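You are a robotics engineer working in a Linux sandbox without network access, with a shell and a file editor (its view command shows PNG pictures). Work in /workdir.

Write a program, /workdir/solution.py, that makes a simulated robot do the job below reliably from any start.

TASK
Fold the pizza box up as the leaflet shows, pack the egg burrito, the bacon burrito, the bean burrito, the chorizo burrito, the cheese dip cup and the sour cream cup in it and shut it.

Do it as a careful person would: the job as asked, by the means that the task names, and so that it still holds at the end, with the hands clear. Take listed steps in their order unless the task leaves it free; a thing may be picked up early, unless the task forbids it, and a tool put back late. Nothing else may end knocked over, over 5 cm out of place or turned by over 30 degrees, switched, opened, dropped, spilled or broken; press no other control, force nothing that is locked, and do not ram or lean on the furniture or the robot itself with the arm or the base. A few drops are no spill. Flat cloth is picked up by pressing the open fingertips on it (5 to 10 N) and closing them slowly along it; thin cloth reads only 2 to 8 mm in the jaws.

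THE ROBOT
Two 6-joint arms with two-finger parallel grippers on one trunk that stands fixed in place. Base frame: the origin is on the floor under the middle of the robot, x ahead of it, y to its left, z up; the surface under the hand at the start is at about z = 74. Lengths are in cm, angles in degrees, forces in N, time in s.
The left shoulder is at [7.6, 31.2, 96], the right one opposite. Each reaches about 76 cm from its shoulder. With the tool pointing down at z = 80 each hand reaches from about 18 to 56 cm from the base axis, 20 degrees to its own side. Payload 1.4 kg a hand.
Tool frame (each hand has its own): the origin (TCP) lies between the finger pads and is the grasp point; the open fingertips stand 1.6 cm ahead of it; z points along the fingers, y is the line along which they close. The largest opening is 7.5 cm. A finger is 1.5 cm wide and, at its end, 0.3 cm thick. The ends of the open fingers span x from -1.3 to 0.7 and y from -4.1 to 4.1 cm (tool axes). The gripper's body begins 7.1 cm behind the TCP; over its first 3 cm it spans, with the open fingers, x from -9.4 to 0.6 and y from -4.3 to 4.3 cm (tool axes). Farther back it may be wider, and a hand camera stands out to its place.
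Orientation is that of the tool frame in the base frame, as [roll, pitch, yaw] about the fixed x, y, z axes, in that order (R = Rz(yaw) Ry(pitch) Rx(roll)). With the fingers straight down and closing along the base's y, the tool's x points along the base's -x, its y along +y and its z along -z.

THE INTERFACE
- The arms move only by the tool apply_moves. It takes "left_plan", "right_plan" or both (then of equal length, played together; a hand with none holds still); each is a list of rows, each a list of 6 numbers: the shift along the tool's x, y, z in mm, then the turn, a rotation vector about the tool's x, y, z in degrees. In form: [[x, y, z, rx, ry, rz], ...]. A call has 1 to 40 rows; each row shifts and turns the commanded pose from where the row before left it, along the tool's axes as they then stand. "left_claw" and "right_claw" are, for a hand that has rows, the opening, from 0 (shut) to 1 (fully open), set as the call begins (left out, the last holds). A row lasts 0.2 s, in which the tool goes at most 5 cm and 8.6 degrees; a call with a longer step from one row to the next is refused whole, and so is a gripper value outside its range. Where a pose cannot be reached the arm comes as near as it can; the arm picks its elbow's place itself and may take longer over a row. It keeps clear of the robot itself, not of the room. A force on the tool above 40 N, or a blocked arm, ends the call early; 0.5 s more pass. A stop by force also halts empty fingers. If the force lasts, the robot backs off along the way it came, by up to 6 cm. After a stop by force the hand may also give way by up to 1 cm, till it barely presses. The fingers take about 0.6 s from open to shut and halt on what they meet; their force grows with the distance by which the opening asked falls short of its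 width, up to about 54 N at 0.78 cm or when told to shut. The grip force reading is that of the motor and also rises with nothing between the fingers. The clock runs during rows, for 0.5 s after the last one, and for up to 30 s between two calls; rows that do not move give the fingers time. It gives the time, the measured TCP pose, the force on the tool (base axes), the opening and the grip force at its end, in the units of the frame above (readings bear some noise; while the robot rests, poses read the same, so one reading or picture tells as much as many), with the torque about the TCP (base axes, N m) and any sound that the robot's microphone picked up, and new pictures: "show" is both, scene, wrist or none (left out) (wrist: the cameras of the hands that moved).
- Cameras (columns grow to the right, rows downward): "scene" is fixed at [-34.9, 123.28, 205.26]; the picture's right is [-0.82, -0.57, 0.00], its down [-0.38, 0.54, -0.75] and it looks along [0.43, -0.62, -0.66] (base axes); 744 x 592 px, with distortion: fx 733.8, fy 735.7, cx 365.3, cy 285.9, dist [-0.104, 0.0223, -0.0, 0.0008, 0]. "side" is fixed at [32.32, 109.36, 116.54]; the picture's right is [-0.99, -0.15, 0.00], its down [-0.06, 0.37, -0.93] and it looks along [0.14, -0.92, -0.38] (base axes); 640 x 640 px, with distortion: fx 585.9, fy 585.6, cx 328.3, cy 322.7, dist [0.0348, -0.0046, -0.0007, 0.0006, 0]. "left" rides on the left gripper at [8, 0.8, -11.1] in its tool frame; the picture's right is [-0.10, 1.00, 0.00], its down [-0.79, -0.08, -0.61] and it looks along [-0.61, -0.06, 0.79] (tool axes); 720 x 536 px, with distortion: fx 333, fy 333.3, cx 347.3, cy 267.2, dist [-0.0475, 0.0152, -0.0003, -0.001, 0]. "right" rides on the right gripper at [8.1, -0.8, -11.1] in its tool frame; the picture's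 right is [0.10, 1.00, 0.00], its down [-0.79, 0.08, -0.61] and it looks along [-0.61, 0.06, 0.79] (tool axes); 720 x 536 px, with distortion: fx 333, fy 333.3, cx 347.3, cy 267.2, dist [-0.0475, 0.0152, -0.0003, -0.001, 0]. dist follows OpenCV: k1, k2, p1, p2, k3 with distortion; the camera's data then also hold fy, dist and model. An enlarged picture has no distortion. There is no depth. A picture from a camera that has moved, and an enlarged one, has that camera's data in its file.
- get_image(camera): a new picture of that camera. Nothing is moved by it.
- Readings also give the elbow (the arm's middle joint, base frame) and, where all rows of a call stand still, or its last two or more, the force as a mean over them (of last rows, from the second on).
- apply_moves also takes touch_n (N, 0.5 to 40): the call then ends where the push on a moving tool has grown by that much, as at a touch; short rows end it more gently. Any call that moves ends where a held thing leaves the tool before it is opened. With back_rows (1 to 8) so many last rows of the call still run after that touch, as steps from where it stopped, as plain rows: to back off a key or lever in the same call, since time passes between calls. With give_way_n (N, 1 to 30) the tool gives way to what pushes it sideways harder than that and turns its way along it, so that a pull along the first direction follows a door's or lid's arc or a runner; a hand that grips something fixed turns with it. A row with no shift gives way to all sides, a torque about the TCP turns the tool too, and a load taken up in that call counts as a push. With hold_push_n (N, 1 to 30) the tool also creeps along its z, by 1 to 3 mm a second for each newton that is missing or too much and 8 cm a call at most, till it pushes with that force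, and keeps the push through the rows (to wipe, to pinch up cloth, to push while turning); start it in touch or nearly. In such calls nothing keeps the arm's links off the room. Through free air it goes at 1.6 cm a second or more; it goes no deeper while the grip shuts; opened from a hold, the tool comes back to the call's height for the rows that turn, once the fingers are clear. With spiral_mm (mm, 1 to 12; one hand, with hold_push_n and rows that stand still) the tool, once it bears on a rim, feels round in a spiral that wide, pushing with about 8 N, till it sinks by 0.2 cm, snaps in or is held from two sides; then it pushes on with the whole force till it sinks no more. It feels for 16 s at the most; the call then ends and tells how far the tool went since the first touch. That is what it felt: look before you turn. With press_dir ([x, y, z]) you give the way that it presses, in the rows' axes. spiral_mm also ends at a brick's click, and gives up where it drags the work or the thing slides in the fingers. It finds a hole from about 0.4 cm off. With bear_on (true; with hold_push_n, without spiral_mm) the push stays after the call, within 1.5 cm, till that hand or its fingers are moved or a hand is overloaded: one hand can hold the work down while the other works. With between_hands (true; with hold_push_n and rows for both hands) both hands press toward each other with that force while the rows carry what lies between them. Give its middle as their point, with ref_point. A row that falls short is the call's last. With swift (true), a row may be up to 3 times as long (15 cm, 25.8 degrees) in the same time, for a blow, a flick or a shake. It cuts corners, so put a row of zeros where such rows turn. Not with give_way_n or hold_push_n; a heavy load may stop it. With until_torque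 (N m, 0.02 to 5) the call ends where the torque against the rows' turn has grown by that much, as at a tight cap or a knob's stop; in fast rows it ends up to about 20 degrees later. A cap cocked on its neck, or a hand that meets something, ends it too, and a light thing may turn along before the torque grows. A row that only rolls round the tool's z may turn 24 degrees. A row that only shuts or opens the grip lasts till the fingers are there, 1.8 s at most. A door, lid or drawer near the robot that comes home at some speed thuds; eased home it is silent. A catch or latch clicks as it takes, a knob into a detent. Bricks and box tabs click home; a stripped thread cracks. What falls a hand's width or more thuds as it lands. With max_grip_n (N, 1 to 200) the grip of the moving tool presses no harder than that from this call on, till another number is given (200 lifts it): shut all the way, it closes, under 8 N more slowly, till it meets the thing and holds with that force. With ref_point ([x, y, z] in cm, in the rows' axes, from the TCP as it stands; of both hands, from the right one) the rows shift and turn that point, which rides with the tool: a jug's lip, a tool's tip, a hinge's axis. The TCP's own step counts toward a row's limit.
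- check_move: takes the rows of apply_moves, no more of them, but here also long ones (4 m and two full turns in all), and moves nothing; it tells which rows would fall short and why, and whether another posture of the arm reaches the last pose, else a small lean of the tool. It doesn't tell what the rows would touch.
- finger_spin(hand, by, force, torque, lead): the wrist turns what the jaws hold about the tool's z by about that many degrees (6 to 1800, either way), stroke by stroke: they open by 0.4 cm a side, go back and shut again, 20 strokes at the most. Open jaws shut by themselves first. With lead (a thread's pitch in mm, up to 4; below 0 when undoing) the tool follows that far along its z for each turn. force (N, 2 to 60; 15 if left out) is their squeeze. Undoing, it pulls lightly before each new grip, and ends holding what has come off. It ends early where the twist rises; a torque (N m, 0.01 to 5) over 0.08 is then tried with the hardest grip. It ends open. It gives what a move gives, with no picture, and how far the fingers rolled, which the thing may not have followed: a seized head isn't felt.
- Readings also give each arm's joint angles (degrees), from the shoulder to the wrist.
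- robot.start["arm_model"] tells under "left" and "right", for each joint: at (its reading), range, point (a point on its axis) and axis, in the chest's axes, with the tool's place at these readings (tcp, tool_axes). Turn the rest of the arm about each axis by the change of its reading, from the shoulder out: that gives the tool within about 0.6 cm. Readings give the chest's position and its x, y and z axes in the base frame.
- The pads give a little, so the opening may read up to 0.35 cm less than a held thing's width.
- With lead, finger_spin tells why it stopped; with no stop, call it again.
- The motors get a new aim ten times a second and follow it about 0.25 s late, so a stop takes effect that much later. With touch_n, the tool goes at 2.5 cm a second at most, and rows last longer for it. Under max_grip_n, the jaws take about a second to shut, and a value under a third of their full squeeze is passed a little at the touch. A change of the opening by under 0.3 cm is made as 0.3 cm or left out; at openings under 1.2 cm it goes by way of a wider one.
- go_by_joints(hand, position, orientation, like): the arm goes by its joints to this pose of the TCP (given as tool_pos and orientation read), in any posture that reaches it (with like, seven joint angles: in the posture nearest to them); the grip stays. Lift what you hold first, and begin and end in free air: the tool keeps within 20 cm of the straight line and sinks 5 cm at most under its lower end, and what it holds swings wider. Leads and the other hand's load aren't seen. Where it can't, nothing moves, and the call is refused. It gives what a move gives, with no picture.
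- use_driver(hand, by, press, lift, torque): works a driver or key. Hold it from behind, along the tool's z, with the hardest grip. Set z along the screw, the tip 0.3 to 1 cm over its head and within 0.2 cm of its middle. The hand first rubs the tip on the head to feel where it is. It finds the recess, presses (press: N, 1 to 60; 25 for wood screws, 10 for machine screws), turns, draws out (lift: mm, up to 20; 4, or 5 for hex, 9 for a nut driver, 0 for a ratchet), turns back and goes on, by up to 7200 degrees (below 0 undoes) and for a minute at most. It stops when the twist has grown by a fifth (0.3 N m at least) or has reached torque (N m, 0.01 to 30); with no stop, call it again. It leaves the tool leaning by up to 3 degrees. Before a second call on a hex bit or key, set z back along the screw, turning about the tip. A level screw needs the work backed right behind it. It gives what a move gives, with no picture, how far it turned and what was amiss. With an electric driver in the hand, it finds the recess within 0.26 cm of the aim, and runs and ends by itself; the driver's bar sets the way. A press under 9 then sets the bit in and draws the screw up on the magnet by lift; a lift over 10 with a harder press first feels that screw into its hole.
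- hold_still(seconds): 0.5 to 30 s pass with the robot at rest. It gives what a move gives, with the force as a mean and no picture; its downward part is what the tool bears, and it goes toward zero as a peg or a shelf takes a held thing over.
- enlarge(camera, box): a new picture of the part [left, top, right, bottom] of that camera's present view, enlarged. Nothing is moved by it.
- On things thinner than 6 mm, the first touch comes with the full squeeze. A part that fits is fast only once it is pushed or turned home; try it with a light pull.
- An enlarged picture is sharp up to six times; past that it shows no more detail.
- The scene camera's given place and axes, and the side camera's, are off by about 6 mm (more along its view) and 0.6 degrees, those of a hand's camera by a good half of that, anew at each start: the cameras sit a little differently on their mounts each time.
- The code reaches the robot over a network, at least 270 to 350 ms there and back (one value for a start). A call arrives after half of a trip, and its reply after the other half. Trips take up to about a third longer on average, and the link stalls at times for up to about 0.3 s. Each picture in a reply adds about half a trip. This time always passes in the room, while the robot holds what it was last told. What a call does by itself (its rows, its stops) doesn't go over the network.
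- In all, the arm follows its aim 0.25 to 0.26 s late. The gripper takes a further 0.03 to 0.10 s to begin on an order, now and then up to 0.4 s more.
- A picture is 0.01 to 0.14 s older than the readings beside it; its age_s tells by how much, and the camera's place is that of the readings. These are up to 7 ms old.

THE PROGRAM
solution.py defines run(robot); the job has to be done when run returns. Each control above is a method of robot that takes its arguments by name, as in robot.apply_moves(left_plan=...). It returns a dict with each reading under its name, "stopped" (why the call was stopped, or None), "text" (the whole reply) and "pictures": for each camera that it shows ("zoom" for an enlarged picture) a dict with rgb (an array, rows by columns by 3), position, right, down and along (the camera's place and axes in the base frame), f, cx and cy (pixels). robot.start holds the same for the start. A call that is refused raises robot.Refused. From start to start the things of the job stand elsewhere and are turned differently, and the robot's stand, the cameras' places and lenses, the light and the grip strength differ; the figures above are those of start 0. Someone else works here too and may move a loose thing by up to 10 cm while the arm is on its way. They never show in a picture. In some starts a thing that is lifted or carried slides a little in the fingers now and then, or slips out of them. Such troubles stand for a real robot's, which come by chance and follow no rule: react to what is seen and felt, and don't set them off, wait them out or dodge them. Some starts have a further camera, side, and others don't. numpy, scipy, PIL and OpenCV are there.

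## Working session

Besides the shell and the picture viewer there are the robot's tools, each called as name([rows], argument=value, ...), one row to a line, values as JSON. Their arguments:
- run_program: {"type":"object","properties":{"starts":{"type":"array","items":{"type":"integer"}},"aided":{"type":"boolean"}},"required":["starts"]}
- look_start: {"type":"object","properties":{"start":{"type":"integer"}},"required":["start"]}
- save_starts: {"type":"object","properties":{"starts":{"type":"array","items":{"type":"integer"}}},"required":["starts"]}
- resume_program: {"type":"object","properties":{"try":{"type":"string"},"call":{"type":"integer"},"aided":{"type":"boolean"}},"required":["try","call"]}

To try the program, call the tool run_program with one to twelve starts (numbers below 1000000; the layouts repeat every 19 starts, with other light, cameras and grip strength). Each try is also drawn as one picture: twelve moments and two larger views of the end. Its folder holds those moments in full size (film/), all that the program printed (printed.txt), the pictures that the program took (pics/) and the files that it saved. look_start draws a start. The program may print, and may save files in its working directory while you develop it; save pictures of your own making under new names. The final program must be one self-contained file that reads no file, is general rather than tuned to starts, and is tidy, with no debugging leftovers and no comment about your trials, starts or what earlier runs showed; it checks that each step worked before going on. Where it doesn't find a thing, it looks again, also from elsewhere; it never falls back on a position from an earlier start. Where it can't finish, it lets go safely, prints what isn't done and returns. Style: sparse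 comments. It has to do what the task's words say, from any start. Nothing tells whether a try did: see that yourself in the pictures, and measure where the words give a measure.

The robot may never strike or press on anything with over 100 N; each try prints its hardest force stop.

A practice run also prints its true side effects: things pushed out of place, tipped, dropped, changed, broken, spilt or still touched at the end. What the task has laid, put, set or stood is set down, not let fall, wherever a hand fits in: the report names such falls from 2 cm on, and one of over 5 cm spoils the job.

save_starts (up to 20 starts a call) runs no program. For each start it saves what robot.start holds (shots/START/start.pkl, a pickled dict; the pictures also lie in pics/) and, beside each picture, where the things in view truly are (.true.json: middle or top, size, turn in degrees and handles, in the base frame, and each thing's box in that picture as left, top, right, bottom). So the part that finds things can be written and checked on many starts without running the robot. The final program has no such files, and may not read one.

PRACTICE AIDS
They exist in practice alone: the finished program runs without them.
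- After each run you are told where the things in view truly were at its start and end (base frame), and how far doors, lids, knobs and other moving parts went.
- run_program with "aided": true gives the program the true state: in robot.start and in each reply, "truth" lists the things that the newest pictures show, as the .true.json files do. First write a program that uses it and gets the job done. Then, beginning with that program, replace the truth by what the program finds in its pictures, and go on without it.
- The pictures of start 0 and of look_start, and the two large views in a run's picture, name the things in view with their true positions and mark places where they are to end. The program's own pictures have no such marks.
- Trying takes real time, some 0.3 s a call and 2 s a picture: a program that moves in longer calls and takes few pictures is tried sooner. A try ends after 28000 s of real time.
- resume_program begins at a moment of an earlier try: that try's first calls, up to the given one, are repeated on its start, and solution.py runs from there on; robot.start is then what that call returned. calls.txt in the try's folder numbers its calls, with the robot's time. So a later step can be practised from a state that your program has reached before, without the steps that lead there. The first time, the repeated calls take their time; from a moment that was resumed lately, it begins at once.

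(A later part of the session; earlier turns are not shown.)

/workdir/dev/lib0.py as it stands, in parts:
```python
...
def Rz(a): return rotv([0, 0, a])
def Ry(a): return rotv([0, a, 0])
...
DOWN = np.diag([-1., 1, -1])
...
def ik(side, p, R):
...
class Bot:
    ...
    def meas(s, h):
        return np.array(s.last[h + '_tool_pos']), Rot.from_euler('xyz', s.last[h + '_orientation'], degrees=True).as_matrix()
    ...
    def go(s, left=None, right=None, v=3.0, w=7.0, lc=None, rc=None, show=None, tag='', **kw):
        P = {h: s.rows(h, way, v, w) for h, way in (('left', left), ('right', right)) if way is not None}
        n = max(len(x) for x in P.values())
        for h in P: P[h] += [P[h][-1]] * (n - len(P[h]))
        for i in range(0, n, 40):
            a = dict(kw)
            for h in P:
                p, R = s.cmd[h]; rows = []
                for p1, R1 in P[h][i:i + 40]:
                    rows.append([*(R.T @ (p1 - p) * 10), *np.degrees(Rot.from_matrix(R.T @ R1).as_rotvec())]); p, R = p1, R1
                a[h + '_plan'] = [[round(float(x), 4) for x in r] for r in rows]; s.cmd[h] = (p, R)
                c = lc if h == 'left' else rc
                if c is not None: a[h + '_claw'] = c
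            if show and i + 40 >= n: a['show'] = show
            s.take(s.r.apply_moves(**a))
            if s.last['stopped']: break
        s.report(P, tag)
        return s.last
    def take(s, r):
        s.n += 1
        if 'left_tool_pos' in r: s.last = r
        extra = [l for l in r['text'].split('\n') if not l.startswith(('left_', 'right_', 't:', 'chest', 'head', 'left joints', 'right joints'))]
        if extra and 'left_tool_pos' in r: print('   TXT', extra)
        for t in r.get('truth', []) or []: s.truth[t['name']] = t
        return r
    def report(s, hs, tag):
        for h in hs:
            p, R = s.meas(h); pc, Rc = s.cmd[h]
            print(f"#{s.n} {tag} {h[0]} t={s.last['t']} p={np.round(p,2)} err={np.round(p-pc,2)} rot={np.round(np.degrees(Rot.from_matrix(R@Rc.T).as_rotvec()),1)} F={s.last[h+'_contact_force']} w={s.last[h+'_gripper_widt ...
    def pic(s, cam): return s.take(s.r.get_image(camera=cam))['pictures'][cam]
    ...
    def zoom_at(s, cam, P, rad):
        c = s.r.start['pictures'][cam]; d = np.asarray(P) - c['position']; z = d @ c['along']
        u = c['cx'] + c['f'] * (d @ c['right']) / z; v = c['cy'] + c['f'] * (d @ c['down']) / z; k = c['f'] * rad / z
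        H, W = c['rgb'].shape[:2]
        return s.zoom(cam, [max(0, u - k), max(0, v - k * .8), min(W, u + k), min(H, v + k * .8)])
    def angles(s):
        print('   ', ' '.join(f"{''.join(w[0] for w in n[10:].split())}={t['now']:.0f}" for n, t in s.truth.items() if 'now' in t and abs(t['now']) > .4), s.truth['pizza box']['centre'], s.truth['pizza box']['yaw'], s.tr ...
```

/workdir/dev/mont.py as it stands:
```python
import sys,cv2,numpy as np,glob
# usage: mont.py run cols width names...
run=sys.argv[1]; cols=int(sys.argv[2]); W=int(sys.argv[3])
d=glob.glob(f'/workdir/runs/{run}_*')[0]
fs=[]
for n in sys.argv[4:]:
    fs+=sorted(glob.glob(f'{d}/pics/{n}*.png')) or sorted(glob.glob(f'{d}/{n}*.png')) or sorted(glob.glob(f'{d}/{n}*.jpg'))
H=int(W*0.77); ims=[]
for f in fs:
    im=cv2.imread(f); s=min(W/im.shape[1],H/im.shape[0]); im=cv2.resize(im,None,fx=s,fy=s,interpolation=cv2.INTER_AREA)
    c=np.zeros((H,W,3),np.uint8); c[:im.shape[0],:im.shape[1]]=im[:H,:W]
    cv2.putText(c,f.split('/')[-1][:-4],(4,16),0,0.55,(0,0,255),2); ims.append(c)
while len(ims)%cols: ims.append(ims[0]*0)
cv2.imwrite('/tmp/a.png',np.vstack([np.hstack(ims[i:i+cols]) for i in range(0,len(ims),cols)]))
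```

View /tmp/a.png

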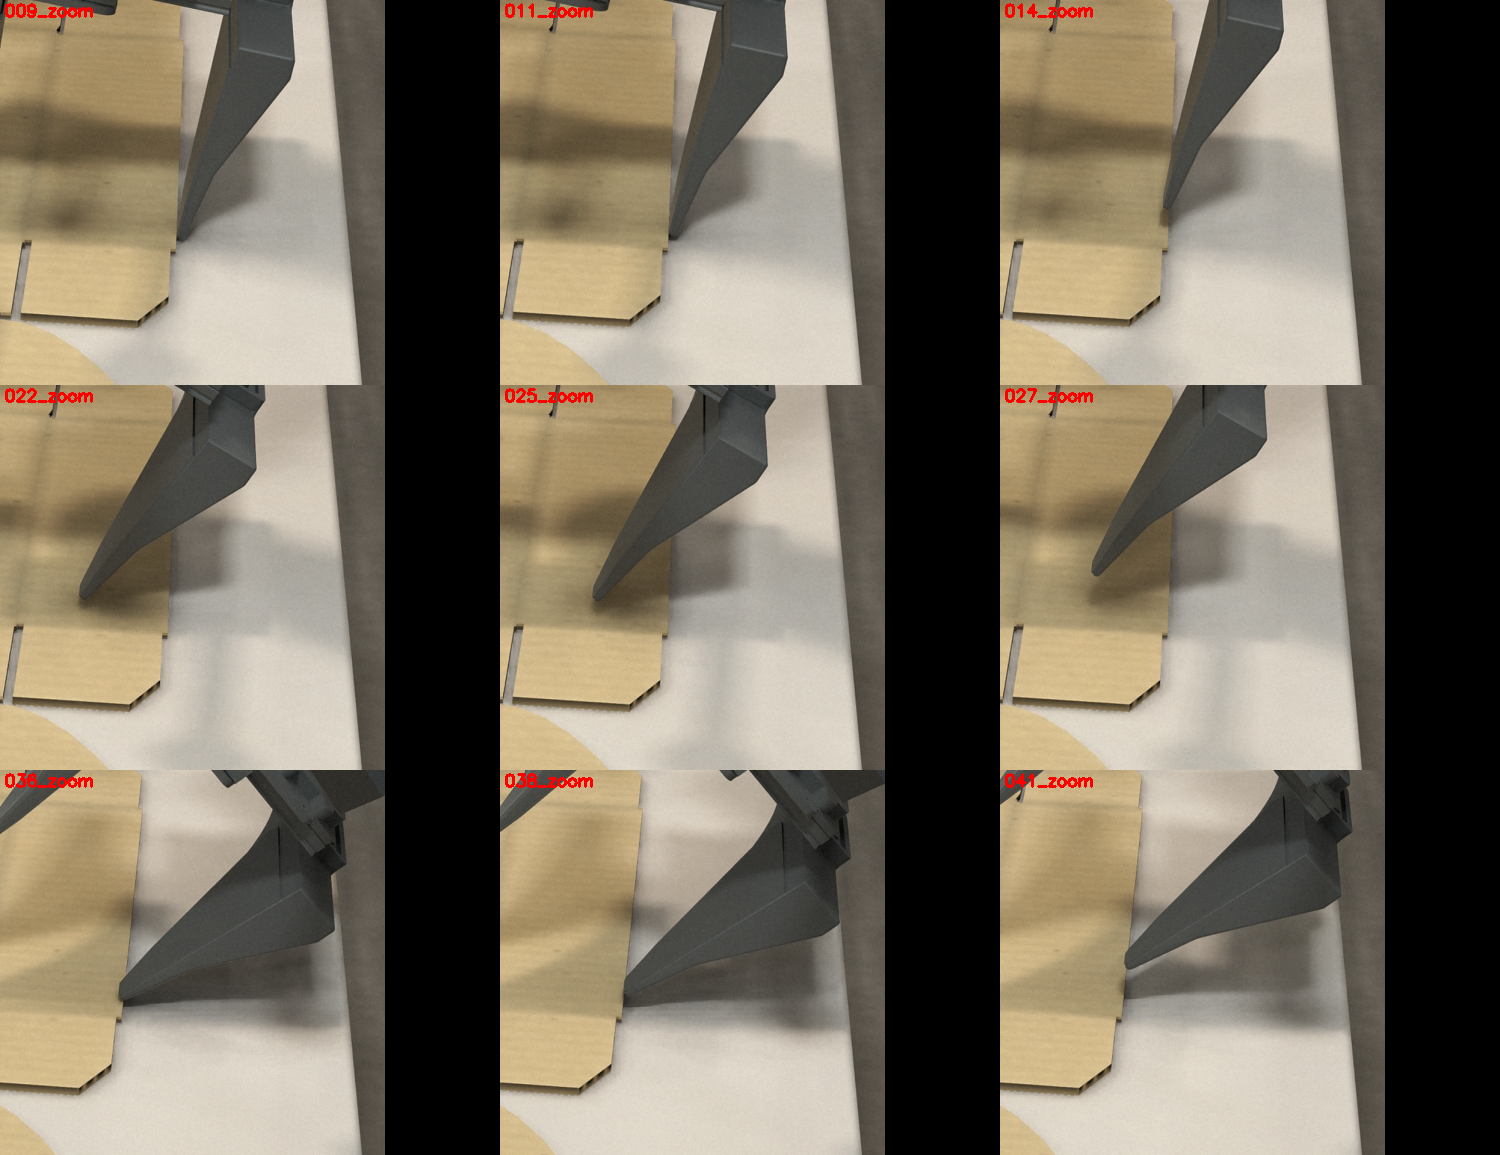

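```bash
cd /workdir; python3 - <<'EOF'
s=open('dev/lib0.py').read()
s=s.replace("""        n = max(len(x) for x in P.values())
""","""        n = max(len(x) for x in P.values())
        for h in P:
            m = min((ik(h, p, R) for p, R in P[h]), key=lambda t: t[1])
            if m[1] < 1: print('   REACH', h, np.round(m[0]), round(m[1], 1))
""")
s=s.replace("'right joints'))]","'right joints', 'stops so far'))]")
s=s.replace("""            if s.last['stopped']: break
""","""            if 'now the measured one' in s.last['text']:
                for h in P: s.cmd[h] = s.meas(h)
            if s.last['stopped']: break
""")
s=s.replace(""" {s.last['stopped'] or ''}")""",""" g={s.last[h+'_gripper_force']}")""")
s+='''
def lean(az, tilt, roll=0):
    """tool leaning by tilt so that it points toward azimuth az; camera side toward az+180+roll"""
    return Rz(az) @ Ry(-tilt) @ Rz(roll) @ DOWN
'''
open('dev/lib0.py','w').write(s)
EOF
cat > /workdir/solution.py <<'EOF'
import sys; sys.path.insert(0,'/workdir/dev')
from lib0 import *
def run(robot):
    b=Bot(robot)
    Rr=lean(40,25)
    b.go(left=[([27,19,88],Rz(-90)@DOWN)], right=[([44,-5,88],Rr)],lc=1,rc=0)
    b.go(right=[([44,4,78],Rr),([44,4,76.3],Rr,5),([44,4,73.3],Rr,12)],v=1.5)
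    for th in (8,20,35):
        R=Ry(-th)@Rz(-90)@DOWN
        tip=np.array([0,-3.75,1.6]) if R[0,1]>0 else np.array([0,3.75,1.6])
        def P(x,z): return np.array([x,20,z+0.3*np.sin(np.radians(th))])-R@tip
        e=b.truth['pizza box']['centre'][0]-15.7
        b.go(left=[(P(e-.7,77),R)])
        b.go(left=[(P(e-.7,74.6),R,4),(P(e-.7,73.5),R,6)])
        b.go(left=[(P(e+1,73.8),R,5)])
        b.go(left=[(P(e+3,73.8),R,5)])
        b.zoom_at('side',[31,19,75],7); b.angles()
        for x,z in ((3,74.8),(3,75.8)):
            b.go(left=[(P(e+x,z),R,5)])
            b.zoom_at('side',[31,19,75],7); b.angles()
        b.go(left=[(P(e-2,77),R,5)])
        b.pic('left'); b.angles()
EOF
```

```text
(no output)
```

run_program(starts=[0], aided=true)

```text
start 0: the program ran to its end; ended at 57 s after 35 calls; force stops 0; side effects: order box is still touched; picture: runs/007_start0/film.png
truly, at the start (base frame, cm): pizza box middle [45.6, 11.3, 74.1], turned 0.0 degrees; egg burrito middle [49.9, -29.0, 75.8], turned -33.0 degrees; pizza box inside top [45.6, 11.4, 74.3], turned 0.0 degrees; bacon burrito middle [32.6, -22.5, 75.8], turned 73.0 degrees; bean burrito middle [68.9, -12.2, 75.8], turned -152.0 degrees; chorizo burrito middle [71.0, -28.6, 75.8], turned 102.0 degrees; cheese dip cup middle [69.0, 49.9, 75.7], turned 141.0 degrees; sour cream cup middle [44.1, 62.6, 75.7], turned -166.0 degrees; pizza box left lid wing middle [33.6, 37.9, 74.1], turned to 0.0 degrees (shut 90.0, open 0.0); pizza box lid flap middle [45.4, 50.1, 74.1], turned to 0.0 degrees (shut 90.0, open 0.0); pizza box lid middle [45.5, 37.6, 74.1], turned to 0.0 degrees (shut 90.0, open 0.0); pizza box left back ear middle [32.6, 24.5, 74.1], turned to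 0.0 degrees (shut 90.0, open 0.0); pizza box back wall middle [45.5, 24.7, 74.1], turned to -0.0 degrees (shut 90.0, open 0.0); pizza box right lid wing middle [57.4, 38.0, 74.1], turned to 0.0 degrees (shut 90.0, open 0.0)
truly, at the end (base frame, cm): pizza box middle [47.5, 11.9, 74.1], turned -4.0 degrees; egg burrito middle [49.9, -29.0, 75.8], turned -33.0 degrees; pizza box inside top [47.5, 12.1, 74.3], turned -4.0 degrees; bacon burrito middle [32.6, -22.5, 75.8], turned 73.0 degrees; bean burrito middle [68.9, -12.2, 75.8], turned -152.0 degrees; chorizo burrito middle [71.0, -28.6, 75.8], turned 102.0 degrees; cheese dip cup middle [69.0, 49.9, 75.7], turned 141.0 degrees; sour cream cup middle [44.1, 62.6, 75.7], turned -166.0 degrees; pizza box front wall middle [46.5, -1.5, 74.2], turned to 0.0 degrees (shut 90.0, open 0.0); pizza box left back ear middle [35.5, 26.0, 74.2], turned to 0.0 degrees (shut 90.0, open 0.0); pizza box wall top middle [46.3, -4.6, 74.2], turned to -0.0 degrees (shut 90.0, open 0.0); pizza box left side middle [34.6, 12.8, 74.2], turned to 0.0 degrees (shut 90.0, open 0.0); pizza box inner wall middle [46.1, -7.6, 74.2], turned to -0.0 degrees (shut 90.0, open 0.0); pizza box left front ear middle [33.7, -0.5, 74.2], turned to 0.0 degrees (shut 90.0, open 0.0); pizza box right front ear middle [59.4, -2.2, 74.2], turned to 0.0 degrees (shut 90.0, open 0.0); pizza box right side middle [60.3, 11.0, 74.2], turned to 0.0 degrees (shut 90.0, open 0.0)
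truly, parts that move: pizza box left lid wing turns from 90 (shut) to 0 (open) degrees: 0 at the start, 0 to 0 on the way, 0 at the end; pizza box lid flap turns from 90 (shut) to 0 (open) degrees: 0 at the start, 0 to 0 on the way, 0 at the end; pizza box lid turns from 90 (shut) to 0 (open) degrees: 0 at the start, 0 to 0 on the way, 0 at the end; pizza box left back ear turns from 90 (shut) to 0 (open) degrees: 0 at the start, 0 to 0 on the way, 0 at the end; pizza box back wall turns from 90 (shut) to 0 (open) degrees: -0 at the start, -0 to -0 on the way, 0 at the end; pizza box right lid wing turns from 90 (shut) to 0 (open) degrees: 0 at the start, 0 to 0 on the way, 0 at the end; pizza box wall top turns from 90 (shut) to 0 (open) degrees: -0 at the start, -0 to -0 on the way, -0 at the end; pizza box inner wall turns from 90 (shut) to 0 (open) degrees: -0 at the start, -0 to -0 on the way, -0 at the end
3.2  19.83 75.98] err=[-1.29 -0.17  0.03] rot=[-0.2  2.3  0.4] F=[-3.8, -0.1, 3.1] w=7.5 g=0.1
#6  l t=18.1 p=[34.44 20.21 75.89] err=[-2.05  0.21 -0.06] rot=[0.5 3.9 0.3] F=[-4.7, 0.7, 2.1] w=7.5 g=0.0
     [46.4, 11.6, 74.1] -1.0 0
#8  l t=20.5 p=[34.94 20.28 76.14] err=[-1.55  0.28 -0.81] rot=[0.7 3.2 0.2] F=[-1.4, -0.5, -1.7] w=7.5 g=0.1
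     [46.7, 11.7, 74.1] -1.0 0
#10  l t=23.0 p=[35.91 19.9  77.17] err=[-0.58 -0.1  -0.78] rot=[-0.1  1.3  0.1] F=[-0.1, -0.5, -1.4] w=7.5 g=0.0
     [46.8, 11.7, 74.1] -2.0 0
#12  l t=25.4 p=[31.51 20.02 78.89] err=[ 0.02  0.02 -0.26] rot=[-0.1  0.9 -0.2] F=[1.8, -0.8, -0.8] w=7.5 g=0.1
     [46.8, 11.7, 74.1] -2.0 0
#14  l t=27.1 p=[33.32 20.12 79.68] err=[-0.06  0.12 -0.21] rot=[ 0.1  0.9 -0.1] F=[2.7, -1.4, -1.6] w=7.5 g=0.1
#15  l t=29.9 p=[33.54 19.82 76.96] err=[ 0.16 -0.18  0.57] rot=[-0.4 -0.1 -0.2] F=[-0.5, 1.7, 5.2] w=7.5 g=0.1
#16  l t=31.8 p=[33.8  19.99 76.8 ] err=[-1.28 -0.01  0.11] rot=[ 0.1  2.1 -0.1] F=[-5.6, -0.7, 5.2] w=7.5 g=0.0
#17  l t=33.7 p=[34.09 20.05 76.49] err=[-2.99  0.05 -0.2 ] rot=[ 0.   6.3 -0.3] F=[-10.3, -1.2, 10.2] w=7.5 g=0.4
     [46.8, 11.7, 74.1] -2.0 0
#19  l t=36.1 p=[35.5  20.39 76.95] err=[-1.58  0.39 -0.74] rot=[0.4 3.4 0. ] F=[-2.2, 0.4, -0.4] w=7.5 g=0.0
     [47.4, 11.9, 74.1] -4.0 0
#21  l t=38.4 p=[36.51 19.93 78.05] err=[-0.57 -0.07 -0.64] rot=[-0.3  1.4 -0. ] F=[0.1, 0.7, -3.0] w=7.5 g=0.1
     [47.4, 11.9, 74.1] -4.0 0
#23  l t=40.9 p=[32.28 19.84 79.74] err=[ 0.2  -0.16 -0.15] rot=[-0.5  0.2 -0.3] F=[2.1, -1.2, -1.4] w=7.5 g=0.0
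     [47.4, 11.9, 74.1] -4.0 0
#25  l t=42.8 p=[33.1  20.   80.52] err=[-0.05  0.   -0.11] rot=[ 0.1  0.7 -0.1] F=[3.1, -2.1, -1.2] w=7.5 g=0.1
#26  l t=45.8 p=[33.36 19.87 77.77] err=[ 0.21 -0.13  0.64] rot=[-0.3 -0.2  0. ] F=[-3.4, 0.5, 10.2] w=7.49 g=0.1
#27  l t=47.6 p=[33.65 19.92 77.67] err=[-1.2  -0.08  0.24] rot=[ 0.8  1.6 -1.1] F=[-12.8, -3.9, 19.1] w=7.49 g=0.1
#28  l t=49.5 p=[34.02 19.87 77.45] err=[-2.83 -0.13  0.02] rot=[ 1.4  5.6 -1.8] F=[-20.8, -3.6, 30.1] w=7.5 g=0.1
     [47.5, 11.9, 74.1] -4.0 0
#30  l t=51.9 p=[34.04 19.86 77.5 ] err=[-2.81 -0.14 -0.93] rot=[ 1.2  5.8 -1.8] F=[-14.4, -4.4, 16.8] w=7.5 g=0.0
     [47.5, 11.9, 74.1] -4.0 0
#32  l t=54.3 p=[36.04 20.16 78.51] err=[-0.81  0.16 -0.92] rot=[ 0.2  2.1 -0.4] F=[-0.2, -0.2, -2.0] w=7.5 g=0.0
     [47.5, 11.9, 74.1] -4.0 0
#34  l t=56.6 p=[32.18 19.82 80.51] err=[ 0.33 -0.18 -0.12] rot=[-0.3  0.2 -0.3] F=[2.9, -1.1, -1.5] w=7.5 g=0.0
     [47.5, 11.9, 74.1] -4.0 0
```

```bash
cd /workdir; cat >> dev/lib0.py <<'EOF'
import builtins
_log = open('log.txt', 'w')
def print(*a): builtins.print(*a, file=_log, flush=True)
EOF
sed -i 's/ g={s.last\[h+._gripper_force.\]}/ g={s.last[h+"_gripper_force"]} T={s.last[h+"_wrist_torque"]}/' dev/lib0.py; sed -i 's/{s.last\[h+"_gripper_force"\]} T={s.last\[h+"_wrist_torque"\]}/{s.last[h+'"'"'_gripper_force'"'"']} T={s.last[h+'"'"'_wrist_torque'"'"']}/' dev/lib0.py
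cat > /workdir/solution.py <<'EOF'
import sys; sys.path.insert(0,'/workdir/dev')
from lib0 import *
def run(robot):
    b=Bot(robot)
    b.go(left=[([33,14,88],Rz(-90)@DOWN)],lc=1)
    e=b.truth['pizza box']['centre'][0]-15.7
    def RR(th): return Ry(-th)@Rz(-90)@DOWN
    c=np.array([e-.5+3.75,14,74.15])
    def P(th,dz): return c+[0,0,dz]-RR(th)@[0,0,1.6]
    for th in (8,-4):
        b.go(left=[(P(th,1.5),RR(th))])
        b.go(left=[(P(th,-.3),RR(th),10)])
    b.go(left=[(P(2,1.5),RR(2))])
    b.go(left=[(P(2,-1),RR(2),14)])
    b.zoom_at('side',[33,14,75],8); b.pic('left')
    b.go(left=[(P(2,-1),RR(2),5)],lc=0.8,max_grip_n=8)
    b.zoom_at('side',[33,14,75],8); b.angles()
    piv=c+[3,0,-.9]
    for th in (-3,-8,-15):
        R=RR(th)
        p=piv+R@RR(2).T@(P(2,-1)-piv)
        b.go(left=[(p,R,5)])
        b.zoom_at('side',[33,14,75],8); b.angles()
    for w in (.6,.4,.2):
        b.go(left=[(p,R,4)],lc=w)
        b.zoom_at('side',[33,14,75],8); b.angles()
    b.go(left=[(p,R,4)],lc=1)
    b.zoom_at('side',[33,14,75],8); b.angles()
EOF
```

```text
(no output)
```

run_program(starts=[0], aided=true)

```text
start 0: the program ran to its end; ended at 40 s after 25 calls; force stops 0; side effects: order box left side is still touched; picture: runs/008_start0/film.png
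truly, at the start (base frame, cm): pizza box middle [45.6, 11.3, 74.1], turned 0.0 degrees; egg burrito middle [49.9, -29.0, 75.8], turned -33.0 degrees; pizza box inside top [45.6, 11.4, 74.3], turned 0.0 degrees; bacon burrito middle [32.6, -22.5, 75.8], turned 73.0 degrees; bean burrito middle [68.9, -12.2, 75.8], turned -152.0 degrees; chorizo burrito middle [71.0, -28.6, 75.8], turned 102.0 degrees; cheese dip cup middle [69.0, 49.9, 75.7], turned 141.0 degrees; sour cream cup middle [44.1, 62.6, 75.7], turned -166.0 degrees; pizza box left lid wing middle [33.6, 37.9, 74.1], turned to 0.0 degrees (shut 90.0, open 0.0); pizza box lid flap middle [45.4, 50.1, 74.1], turned to 0.0 degrees (shut 90.0, open 0.0); pizza box lid middle [45.5, 37.6, 74.1], turned to 0.0 degrees (shut 90.0, open 0.0); pizza box left back ear middle [32.6, 24.5, 74.1], turned to 0.0 degrees (shut 90.0, open 0.0); pizza box back wall middle [45.5, 24.7, 74.1], turned to -0.0 degrees (shut 90.0, open 0.0); pizza box right lid wing middle [57.4, 38.0, 74.1], turned to 0.0 degrees (shut 90.0, open 0.0)
truly, at the end (base frame, cm): pizza box middle [45.7, 11.4, 74.1], turned 0.0 degrees; egg burrito middle [49.9, -29.0, 75.8], turned -33.0 degrees; pizza box inside top [45.7, 11.5, 74.3], turned 0.0 degrees; bacon burrito middle [32.6, -22.5, 75.8], turned 73.0 degrees; bean burrito middle [68.9, -12.2, 75.8], turned -152.0 degrees; chorizo burrito middle [71.0, -28.6, 75.8], turned 102.0 degrees; cheese dip cup middle [69.0, 49.9, 75.7], turned 141.0 degrees; sour cream cup middle [44.1, 62.6, 75.7], turned -166.0 degrees; pizza box left side middle [32.8, 11.3, 74.1], turned to 0.0 degrees (shut 90.0, open 0.0); pizza box left back ear middle [32.7, 24.6, 74.2], turned to 0.1 degrees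 (shut 90.0, open 0.0); pizza box left front ear middle [32.8, -1.9, 74.2], turned to 0.0 degrees (shut 90.0, open 0.0); pizza box back wall middle [45.6, 24.8, 74.1], turned to 0.0 degrees (shut 90.0, open 0.0); pizza box front wall middle [45.7, -2.1, 74.2], turned to 0.0 degrees (shut 90.0, open 0.0); pizza box wall top middle [45.7, -5.2, 74.2], turned to 0.0 degrees (shut 90.0, open 0.0); pizza box left lid wing middle [33.7, 38.0, 74.2], turned to 0.0 degrees (shut 90.0, open 0.0); pizza box inner wall middle [45.7, -8.2, 74.2], turned to 0.0 degrees (shut 90.0, open 0.0)
truly, parts that move: pizza box left lid wing turns from 90 (shut) to 0 (open) degrees: 0 at the start, 0 to 0 on the way, 0 at the end; pizza box lid flap turns from 90 (shut) to 0 (open) degrees: 0 at the start, 0 to 0 on the way, 0 at the end; pizza box lid turns from 90 (shut) to 0 (open) degrees: 0 at the start, 0 to 0 on the way, 0 at the end; pizza box left back ear turns from 90 (shut) to 0 (open) degrees: 0 at the start, 0 to 0.1 on the way, 0.1 at the end; pizza box back wall turns from 90 (shut) to 0 (open) degrees: -0 at the start, -0 to -0 on the way, 0 at the end; pizza box right lid wing turns from 90 (shut) to 0 (open) degrees: 0 at the start, 0 to 0 on the way, 0 at the end; pizza box left side turns from 90 (shut) to 0 (open) degrees: 0 at the start, 0 to 1.3 on the way, 0 at the end; pizza box left front ear turns from 90 (shut) to 0 (open) degrees: -0 at the start, -0 to -0 on the way, 0 at the end
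```

```bash
cd /workdir; ls runs/008_start0; cat runs/008_start0/log.txt | cut -c1-170; python3 dev/mont.py 008 3 500 0??_zoom
```

```text
calls.txt
film
film.png
log.txt
pics
printed.txt
solution.py
#1  l t=3.4 p=[32.67 14.26 88.07] err=[-0.33  0.26  0.07] rot=[0.1 0.4 0.7] F=[-3.8, 3.3, -1.2] w=7.5 g=0.1 T=[-0.03, 0.07, 0.05]
#2  l t=5.0 p=[33.27 13.87 77.54] err=[ 0.34 -0.13  0.31] rot=[-0.8 -0.2 -0.2] F=[0.4, 0.5, 1.4] w=7.5 g=0.2 T=[0.02, 0.08, 0.0]
#3  l t=7.9 p=[33.07 13.9  76.16] err=[ 0.14 -0.1   0.73] rot=[-0.6  0.  -0.2] F=[1.0, 0.4, 5.6] w=7.5 g=0.1 T=[0.05, 0.21, -0.01]
#4  l t=9.1 p=[33.18 13.94 77.46] err=[-0.08 -0.06  0.21] rot=[ 0.1 -0.7  0.2] F=[-2.5, 2.5, 0.0] w=7.5 g=0.0 T=[-0.02, -0.07, -0.01]
#5  l t=11.9 p=[33.34 13.91 76.12] err=[ 0.08 -0.09  0.67] rot=[ 0.2 -0.7  0.2] F=[-0.5, -0.5, 3.0] w=7.49 g=0.0 T=[0.05, 0.0, -0.05]
#6  l t=12.9 p=[32.73 14.33 76.8 ] err=[-0.36  0.33 -0.45] rot=[0.7 1.6 0. ] F=[4.6, -2.0, -2.4] w=7.5 g=0.1 T=[-0.03, 0.01, -0.01]
#7  l t=16.7 p=[33.21 13.8  75.77] err=[ 0.12 -0.2   1.02] rot=[-0.5 -0.2 -0.1] F=[-2.1, 0.6, 6.9] w=7.49 g=0.0 T=[-0.01, -0.17, -0.06]
#10  l t=20.6 p=[33.25 13.82 75.76] err=[ 0.16 -0.18  1.01] rot=[-0.2 -0.5  0.2] F=[-0.9, -0.7, 7.5] w=6.18 g=1.1 T=[-0.03, -0.09, 0.01]
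    ls=1 [46.0, 11.3, 74.1] 0.0 0
#12  l t=23.0 p=[33.32 13.79 75.93] err=[ 0.08 -0.21  0.92] rot=[ 0.4 -1.6  0.1] F=[-4.0, 0.2, 6.5] w=5.87 g=0.1 T=[0.02, -0.19, 0.0]
    ls=1 [46.1, 11.3, 74.1] 0.0 0
#14  l t=25.4 p=[33.43 13.85 76.22] err=[ 0.03 -0.15  0.96] rot=[ 0.2 -1.3  0.2] F=[-3.6, -0.2, 5.1] w=5.87 g=0.0 T=[0.01, -0.15, -0.02]
    ls=1 [46.1, 11.3, 74.1] 0.0 0
#16  l t=27.7 p=[33.64 13.86 76.56] err=[-0.03 -0.14  0.98] rot=[ 0.4 -1.5  0.2] F=[-2.6, 0.6, 5.0] w=5.87 g=0.1 T=[-0.02, -0.16, 0.0]
    ls=1 [46.1, 11.3, 74.1] 0.0 0
#18  l t=30.6 p=[33.74 13.84 76.42] err=[ 0.07 -0.16  0.84] rot=[ 0.3 -1.1 -0. ] F=[-2.5, -0.3, 3.5] w=4.62 g=0.0 T=[0.04, -0.13, 0.04]
    ls=1 [45.9, 11.3, 74.1] 0.0 0
#20  l t=33.9 p=[33.76 13.87 76.25] err=[ 0.09 -0.13  0.67] rot=[ 0.3 -0.9 -0.1] F=[-0.5, -1.4, 2.2] w=3.1 g=0.1 T=[0.04, -0.01, 0.01]
    ls=1 [45.6, 11.2, 74.1] 0.0 0
#22  l t=36.7 p=[33.76 13.8  76.13] err=[ 0.09 -0.2   0.55] rot=[ 0.1 -0.9 -0.2] F=[-1.2, -0.7, 1.8] w=1.6 g=0.1 T=[0.03, 0.01, 0.0]
    ls=0 [45.4, 11.2, 74.1] 0.0 0
#24  l t=39.4 p=[31.8  13.92 77.  ] err=[-1.87 -0.08  1.42] rot=[0.9 3.8 0.4] F=[-1.0, -1.9, 7.4] w=7.42 g=0.0 T=[-0.04, -0.11, -0.08]
     [45.7, 11.4, 74.1] 0.0 0
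```

View /tmp/a.png

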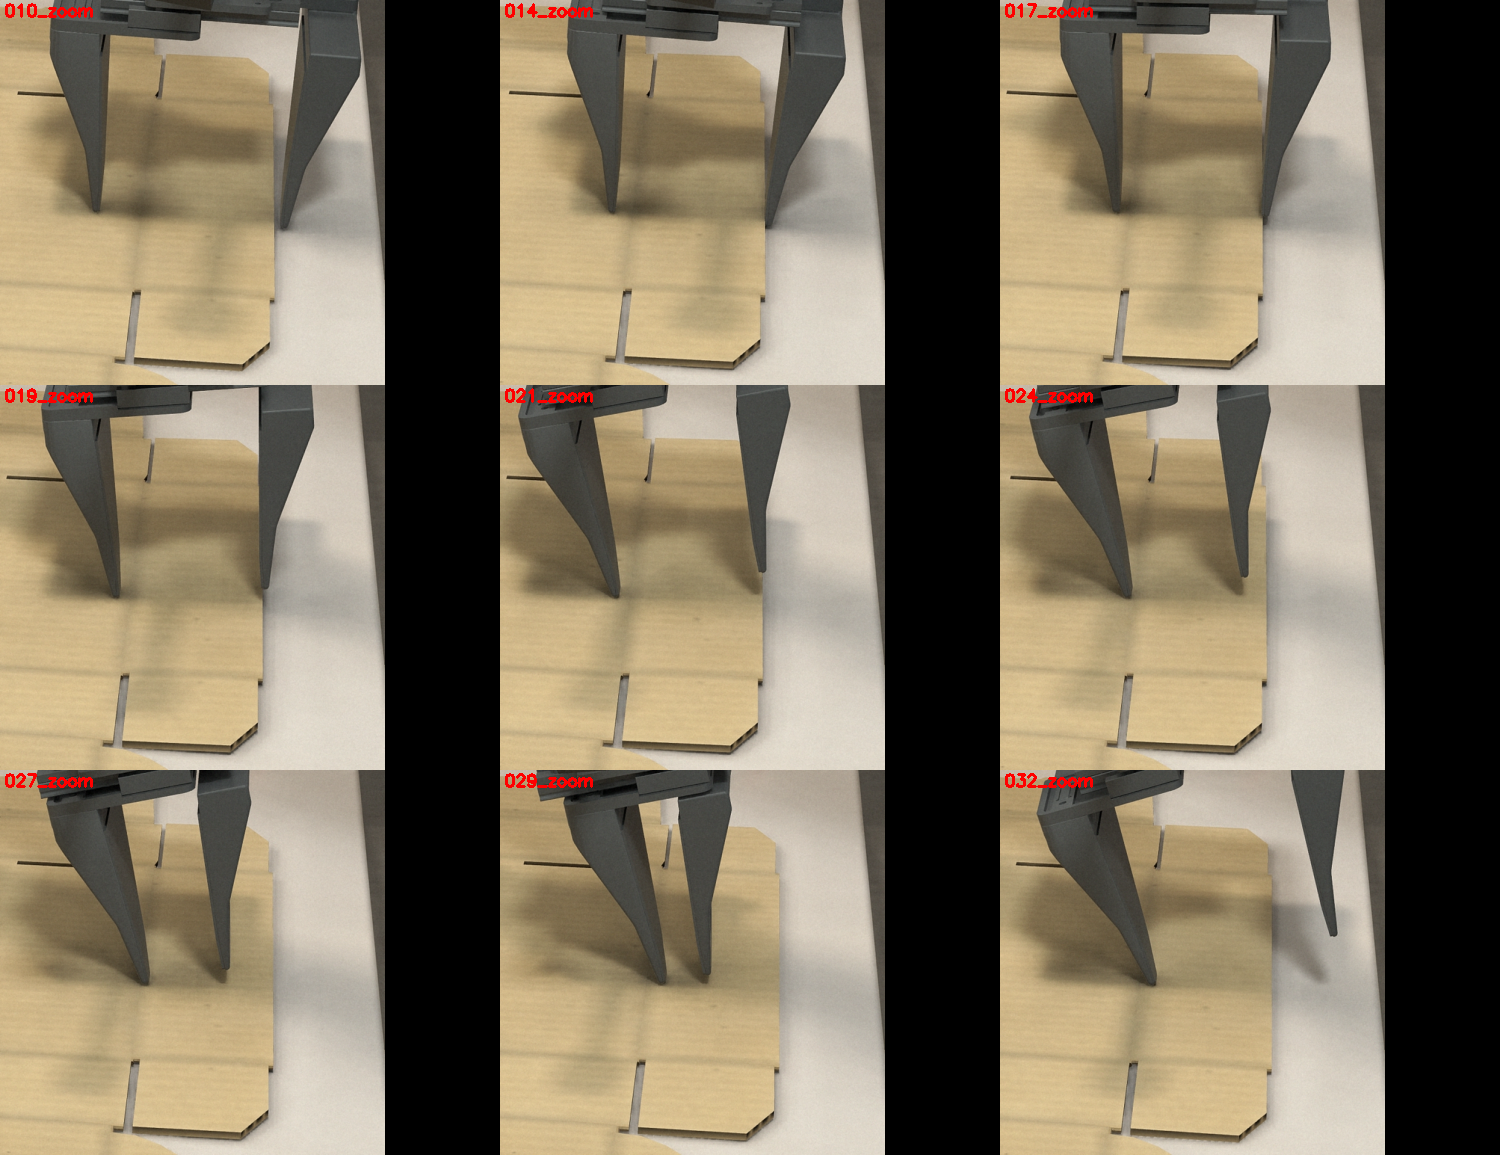

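```bash
cd /workdir; cat > /workdir/solution.py <<'EOF'
import sys; sys.path.insert(0,'/workdir/dev')
from lib0 import *
def run(robot):
    b=Bot(robot)
    b.go(left=[([33,14,88],Rz(-90)@DOWN)],lc=1)
    e=b.truth['pizza box']['centre'][0]-15.7
    def RR(th): return Ry(-th)@Rz(-90)@DOWN
    c=np.array([e-.4+3.75,14,74.15])
    def P(th,dz): return c+[0,0,dz]-RR(th)@[0,0,1.6]
    b.go(left=[(P(3,1.0),RR(3))])
    b.go(left=[(P(3,-2.2),RR(3),14)])
    b.go(left=[(P(3,-2.2),RR(3),5)],lc=0,max_grip_n=6)
    b.zoom_at('side',[33,14,75],8); b.angles()
    piv=c+[3,0,-2.1]
    for th in (-12,-25):
        R=RR(th)
        p=piv+R@RR(3).T@(P(3,-2.2)-piv)
        b.go(left=[(p,R,2)])
        b.zoom_at('side',[33,14,75],8); b.angles()
    b.go(left=[(p,R,4)],lc=.5)
    b.zoom_at('side',[33,14,75],8); b.angles()
EOF
```

```text
(no output)
```

run_program(starts=[0], aided=true)

```text
start 0: the program ran to its end; ended at 23 s after 11 calls; force stops 0; side effects: order box is still touched; picture: runs/009_start0/film.png
truly, at the start (base frame, cm): pizza box middle [45.6, 11.3, 74.1], turned 0.0 degrees; egg burrito middle [49.9, -29.0, 75.8], turned -33.0 degrees; pizza box inside top [45.6, 11.4, 74.3], turned 0.0 degrees; bacon burrito middle [32.6, -22.5, 75.8], turned 73.0 degrees; bean burrito middle [68.9, -12.2, 75.8], turned -152.0 degrees; chorizo burrito middle [71.0, -28.6, 75.8], turned 102.0 degrees; cheese dip cup middle [69.0, 49.9, 75.7], turned 141.0 degrees; sour cream cup middle [44.1, 62.6, 75.7], turned -166.0 degrees; pizza box left lid wing middle [33.6, 37.9, 74.1], turned to 0.0 degrees (shut 90.0, open 0.0); pizza box lid flap middle [45.4, 50.1, 74.1], turned to 0.0 degrees (shut 90.0, open 0.0); pizza box lid middle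 [45.5, 37.6, 74.1], turned to 0.0 degrees (shut 90.0, open 0.0); pizza box left back ear middle [32.6, 24.5, 74.1], turned to 0.0 degrees (shut 90.0, open 0.0); pizza box back wall middle [45.5, 24.7, 74.1], turned to -0.0 degrees (shut 90.0, open 0.0); pizza box right lid wing middle [57.4, 38.0, 74.1], turned to 0.0 degrees (shut 90.0, open 0.0)
truly, at the end (base frame, cm): pizza box middle [44.7, 11.2, 74.1], turned 0.0 degrees; egg burrito middle [49.9, -29.0, 75.8], turned -33.0 degrees; pizza box inside top [44.7, 11.4, 74.3], turned 0.0 degrees; bacon burrito middle [32.6, -22.5, 75.8], turned 73.0 degrees; bean burrito middle [68.9, -12.2, 75.8], turned -152.0 degrees; chorizo burrito middle [71.0, -28.6, 75.8], turned 102.0 degrees; cheese dip cup middle [69.0, 49.9, 75.7], turned 141.0 degrees; sour cream cup middle [44.1, 62.6, 75.7], turned -166.0 degrees; pizza box left side middle [31.7, 11.1, 74.2], turned to 0.1 degrees (shut 90.0, open 0.0); pizza box left back ear middle [31.7, 24.4, 74.2], turned to 0.1 degrees (shut 90.0, open 0.0); pizza box back wall middle [44.6, 24.6, 74.1], turned to 0.0 degrees (shut 90.0, open 0.0); pizza box left front ear middle [31.8, -2.1, 74.2], turned to 0.1 degrees (shut 90.0, open 0.0); pizza box front wall middle [44.7, -2.2, 74.2], turned to 0.0 degrees (shut 90.0, open 0.0); pizza box wall top middle [44.8, -5.3, 74.2], turned to -0.0 degrees (shut 90.0, open 0.0); pizza box left lid wing middle [32.6, 37.8, 74.2], turned to 0.0 degrees (shut 90.0, open 0.0); pizza box right side middle [57.6, 11.3, 74.2], turned to -0.0 degrees (shut 90.0, open 0.0)
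truly, parts that move: pizza box left lid wing turns from 90 (shut) to 0 (open) degrees: 0 at the start, 0 to 0 on the way, 0 at the end; pizza box lid flap turns from 90 (shut) to 0 (open) degrees: 0 at the start, 0 to 0 on the way, 0 at the end; pizza box lid turns from 90 (shut) to 0 (open) degrees: 0 at the start, 0 to 0 on the way, 0 at the end; pizza box left back ear turns from 90 (shut) to 0 (open) degrees: 0 at the start, 0 to 0.1 on the way, 0.1 at the end; pizza box back wall turns from 90 (shut) to 0 (open) degrees: -0 at the start, -0 to -0 on the way, 0 at the end; pizza box right lid wing turns from 90 (shut) to 0 (open) degrees: 0 at the start, 0 to 0 on the way, 0 at the end; pizza box left side turns from 90 (shut) to 0 (open) degrees: 0 at the start, 0 to 0.3 on the way, 0.1 at the end; pizza box left front ear turns from 90 (shut) to 0 (open) degrees: -0 at the start, -0 to 0.1 on the way, 0.1 at the end
```

```bash
cd /workdir; cat runs/009_start0/log.txt | cut -c1-170; python3 dev/mont.py 009 4 400 0??_zoom
```

```text
#1  l t=3.6 p=[32.74 14.24 88.04] err=[-0.26  0.24  0.04] rot=[-0.1  0.3  0.5] F=[-3.9, 3.0, -1.3] w=7.5 g=0.1 T=[-0.03, 0.08, 0.04]
#2  l t=5.2 p=[33.41 13.88 77.07] err=[ 0.24 -0.12  0.32] rot=[-0.6 -0.1  0. ] F=[1.7, -0.2, -0.1] w=7.5 g=0.2 T=[0.03, 0.07, -0.01]
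#3  l t=8.8 p=[33.33 13.91 75.71] err=[ 0.16 -0.09  2.16] rot=[-0.3  0.  -0.1] F=[-0.9, 1.3, 16.8] w=7.5 g=0.1 T=[-0.07, 0.64, 0.04]
#4  l t=15.5 p=[33.12 14.   75.7 ] err=[-0.05  0.    2.15] rot=[0.5 0.3 0.2] F=[-2.4, 0.5, 15.8] w=6.66 g=7.4 T=[-0.13, 0.14, 0.04]
     [45.6, 11.3, 74.1] 0.0 0
#6  l t=18.0 p=[34.01 13.92 76.23] err=[ 0.35 -0.08  1.94] rot=[ 0.7 -1.   0.1] F=[-1.3, -1.0, 9.9] w=4.91 g=0.1 T=[-0.12, -0.19, -0.05]
     [45.1, 11.2, 74.1] 0.0 0
#8  l t=19.8 p=[34.81 13.89 76.21] err=[ 0.58 -0.11  1.39] rot=[ 0.2 -2.1 -0.1] F=[-3.2, 0.4, 8.4] w=2.1 g=0.1 T=[0.04, -0.12, 0.05]
     [44.7, 11.1, 74.2] 0.0 0
#10  l t=22.6 p=[33.63 13.95 76.69] err=[-0.6  -0.05  1.87] rot=[0.6 1.5 0.3] F=[0.0, -1.1, 2.7] w=3.78 g=0.0 T=[-0.06, -0.02, -0.03]
     [44.7, 11.2, 74.1] 0.0 0
```

View /tmp/a.png

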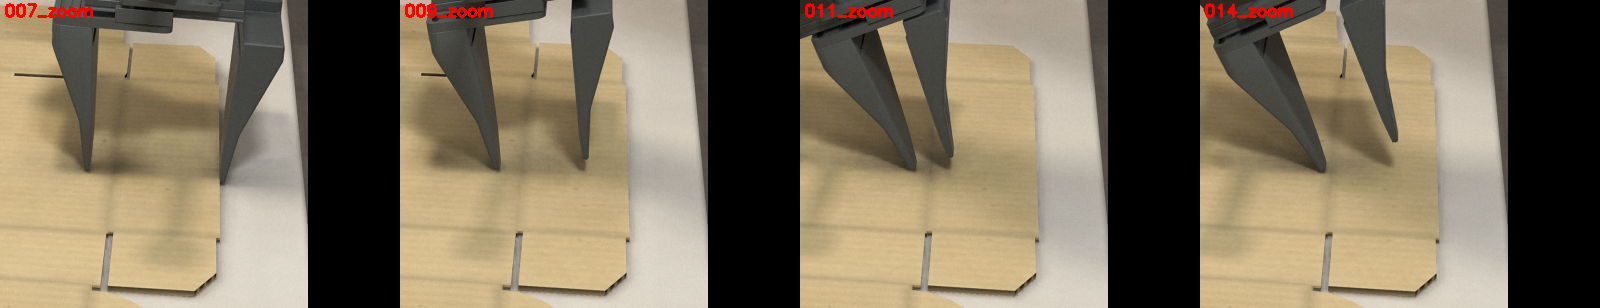

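```bash
cd /workdir; cat > /workdir/solution.py <<'EOF'
import sys; sys.path.insert(0,'/workdir/dev')
from lib0 import *
def run(robot):
    b=Bot(robot)
    b.go(left=[([33,14,88],Rz(-90)@DOWN)],lc=1)
    e=b.truth['pizza box']['centre'][0]-15.7
    def RR(th): return Ry(-th)@Rz(-90)@DOWN
    c=np.array([e-.3+3.75,14,74.15])
    def P(th,dz): return c+[0,0,dz]-RR(th)@[0,0,1.6]
    b.go(left=[(P(3,1.0),RR(3))])
    b.go(left=[(P(3,-2.6),RR(3),14)])
    b.go(left=[(P(3,-2.6),RR(3),5)],lc=0,max_grip_n=6)
    b.zoom_at('side',[32,14,75],5); b.angles()
    piv=c+[3,0,-2.5]
    for th in (1.5,0,-1.5,-3,-5,-8,-12):
        R=RR(th)
        p=piv+R@RR(3).T@(P(3,-2.6)-piv)
        b.go(left=[(p,R,2)])
        b.zoom_at('side',[32,14,75],5); b.angles()
EOF
```

```text
(no output)
```

run_program(starts=[0], aided=true)

```text
start 0: the program ran to its end; ended at 30 s after 19 calls; force stops 0; side effects: order box is still touched; picture: runs/010_start0/film.png
truly, at the start (base frame, cm): pizza box middle [45.6, 11.3, 74.1], turned 0.0 degrees; egg burrito middle [49.9, -29.0, 75.8], turned -33.0 degrees; pizza box inside top [45.6, 11.4, 74.3], turned 0.0 degrees; bacon burrito middle [32.6, -22.5, 75.8], turned 73.0 degrees; bean burrito middle [68.9, -12.2, 75.8], turned -152.0 degrees; chorizo burrito middle [71.0, -28.6, 75.8], turned 102.0 degrees; cheese dip cup middle [69.0, 49.9, 75.7], turned 141.0 degrees; sour cream cup middle [44.1, 62.6, 75.7], turned -166.0 degrees; pizza box left lid wing middle [33.6, 37.9, 74.1], turned to 0.0 degrees (shut 90.0, open 0.0); pizza box lid flap middle [45.4, 50.1, 74.1], turned to 0.0 degrees (shut 90.0, open 0.0); pizza box lid middle [45.5, 37.6, 74.1], turned to 0.0 degrees (shut 90.0, open 0.0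); pizza box left back ear middle [32.6, 24.5, 74.1], turned to 0.0 degrees (shut 90.0, open 0.0); pizza box back wall middle [45.5, 24.7, 74.1], turned to -0.0 degrees (shut 90.0, open 0.0); pizza box right lid wing middle [57.4, 38.0, 74.1], turned to 0.0 degrees (shut 90.0, open 0.0)
truly, at the end (base frame, cm): pizza box middle [45.2, 11.2, 74.1], turned 1.0 degrees; egg burrito middle [49.9, -29.0, 75.8], turned -33.0 degrees; pizza box inside top [45.2, 11.4, 74.3], turned 1.0 degrees; bacon burrito middle [32.6, -22.5, 75.8], turned 73.0 degrees; bean burrito middle [68.9, -12.2, 75.8], turned -152.0 degrees; chorizo burrito middle [71.0, -28.6, 75.8], turned 102.0 degrees; cheese dip cup middle [69.0, 49.9, 75.7], turned 141.0 degrees; sour cream cup middle [44.1, 62.6, 75.7], turned -166.0 degrees; pizza box left side middle [32.3, 11.1, 74.2], turned to 0.1 degrees (shut 90.0, open 0.0); pizza box left back ear middle [32.2, 24.3, 74.2], turned to 0.1 degrees (shut 90.0, open 0.0); pizza box back wall middle [45.1, 24.6, 74.1], turned to 0.0 degrees (shut 90.0, open 0.0); pizza box left front ear middle [32.4, -2.2, 74.2], turned to 0.1 degrees (shut 90.0, open 0.0); pizza box front wall middle [45.3, -2.2, 74.2], turned to 0.0 degrees (shut 90.0, open 0.0); pizza box wall top middle [45.4, -5.3, 74.2], turned to -0.0 degrees (shut 90.0, open 0.0); pizza box right side middle [58.1, 11.3, 74.2], turned to 0.0 degrees (shut 90.0, open 0.0); pizza box left lid wing middle [33.0, 37.8, 74.2], turned to 0.0 degrees (shut 90.0, open 0.0)
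truly, parts that move: pizza box left lid wing turns from 90 (shut) to 0 (open) degrees: 0 at the start, 0 to 0 on the way, 0 at the end; pizza box lid flap turns from 90 (shut) to 0 (open) degrees: 0 at the start, 0 to 0 on the way, 0 at the end; pizza box lid turns from 90 (shut) to 0 (open) degrees: 0 at the start, 0 to 0 on the way, 0 at the end; pizza box left back ear turns from 90 (shut) to 0 (open) degrees: 0 at the start, 0 to 0.1 on the way, 0.1 at the end; pizza box back wall turns from 90 (shut) to 0 (open) degrees: -0 at the start, -0 to 0.1 on the way, 0 at the end; pizza box right lid wing turns from 90 (shut) to 0 (open) degrees: 0 at the start, 0 to 0 on the way, 0 at the end; pizza box left side turns from 90 (shut) to 0 (open) degrees: 0 at the start, 0 to 11.4 on the way, 0.1 at the end; pizza box left front ear turns from 90 (shut) to 0 (open) degrees: -0 at the start, -0 to 0.1 on the way, 0.1 at the end
```

```bash
cd /workdir; cat runs/010_start0/log.txt | cut -c1-170; python3 dev/mont.py 010 4 400 0??_zoom
```

```text
#1  l t=3.6 p=[32.74 14.24 88.04] err=[-0.26  0.24  0.04] rot=[-0.1  0.3  0.5] F=[-3.9, 3.0, -1.3] w=7.5 g=0.1 T=[-0.03, 0.08, 0.04]
#2  l t=5.2 p=[33.52 13.87 77.06] err=[ 0.25 -0.13  0.31] rot=[-0.8 -0.2  0.1] F=[2.0, -0.2, -0.2] w=7.5 g=0.2 T=[0.02, 0.08, -0.04]
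#3  l t=8.8 p=[33.5  13.86 75.68] err=[ 0.23 -0.14  2.53] rot=[-0.2 -0.   0.1] F=[-1.0, 1.1, 20.4] w=7.5 g=0.1 T=[-0.11, 0.78, 0.03]
#4  l t=15.5 p=[33.38 13.9  75.68] err=[ 0.11 -0.1   2.53] rot=[-0.2  0.3  0.1] F=[-2.8, 1.6, 18.8] w=7.18 g=4.5 T=[-0.19, 0.44, 0.0]
     [45.6, 11.3, 74.1] 0.0 0
#6  l t=17.2 p=[33.42 13.95 75.67] err=[ 0.11 -0.05  2.44] rot=[ 0.3 -0.8  0.3] F=[-6.5, 1.8, 16.4] w=7.17 g=4.1 T=[-0.12, -0.49, -0.02]
     [45.6, 11.3, 74.1] 0.0 0
#8  l t=18.9 p=[33.47 13.93 75.68] err=[ 0.12 -0.07  2.37] rot=[ 1.1 -1.3  0.2] F=[-8.3, 0.7, 17.5] w=7.17 g=3.7 T=[-0.17, -0.61, -0.06]
    ls=2 [45.6, 11.3, 74.1] 0.0 0
#10  l t=21.4 p=[33.46 13.92 75.76] err=[ 0.07 -0.08  2.37] rot=[ 1.7 -1.5  0.2] F=[-5.9, -1.4, 14.9] w=6.93 g=8.9 T=[0.02, -0.46, 0.02]
    ls=3 [45.7, 11.3, 74.1] 0.0 0
#12  l t=23.2 p=[33.52 13.92 75.86] err=[ 0.08 -0.08  2.4 ] rot=[ 1.7 -1.7  0.2] F=[-7.9, -0.7, 15.9] w=6.93 g=8.5 T=[0.01, -0.64, -0.07]
    ls=5 [45.7, 11.3, 74.1] 0.0 0
#14  l t=25.0 p=[33.6  13.91 75.96] err=[ 0.1  -0.09  2.4 ] rot=[ 1.7 -1.7  0.1] F=[-5.8, -0.7, 14.8] w=6.91 g=7.8 T=[-0.06, -0.69, -0.14]
    ls=7 [45.7, 11.3, 74.1] 0.0 0
#16  l t=26.7 p=[33.72 13.92 76.15] err=[ 0.11 -0.08  2.44] rot=[ 1.7 -1.4 -0. ] F=[-6.1, 1.0, 15.1] w=6.9 g=6.6 T=[-0.1, -0.71, -0.11]
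    ls=11 [45.7, 11.3, 74.1] 0.0 0
#18  l t=29.1 p=[34.28 13.88 76.26] err=[ 0.52 -0.12  2.37] rot=[ 0.9 -1.5  0.1] F=[-1.9, -1.0, 14.2] w=5.42 g=0.0 T=[-0.06, -0.39, 0.0]
     [45.3, 11.2, 74.1] 1.0 0
```

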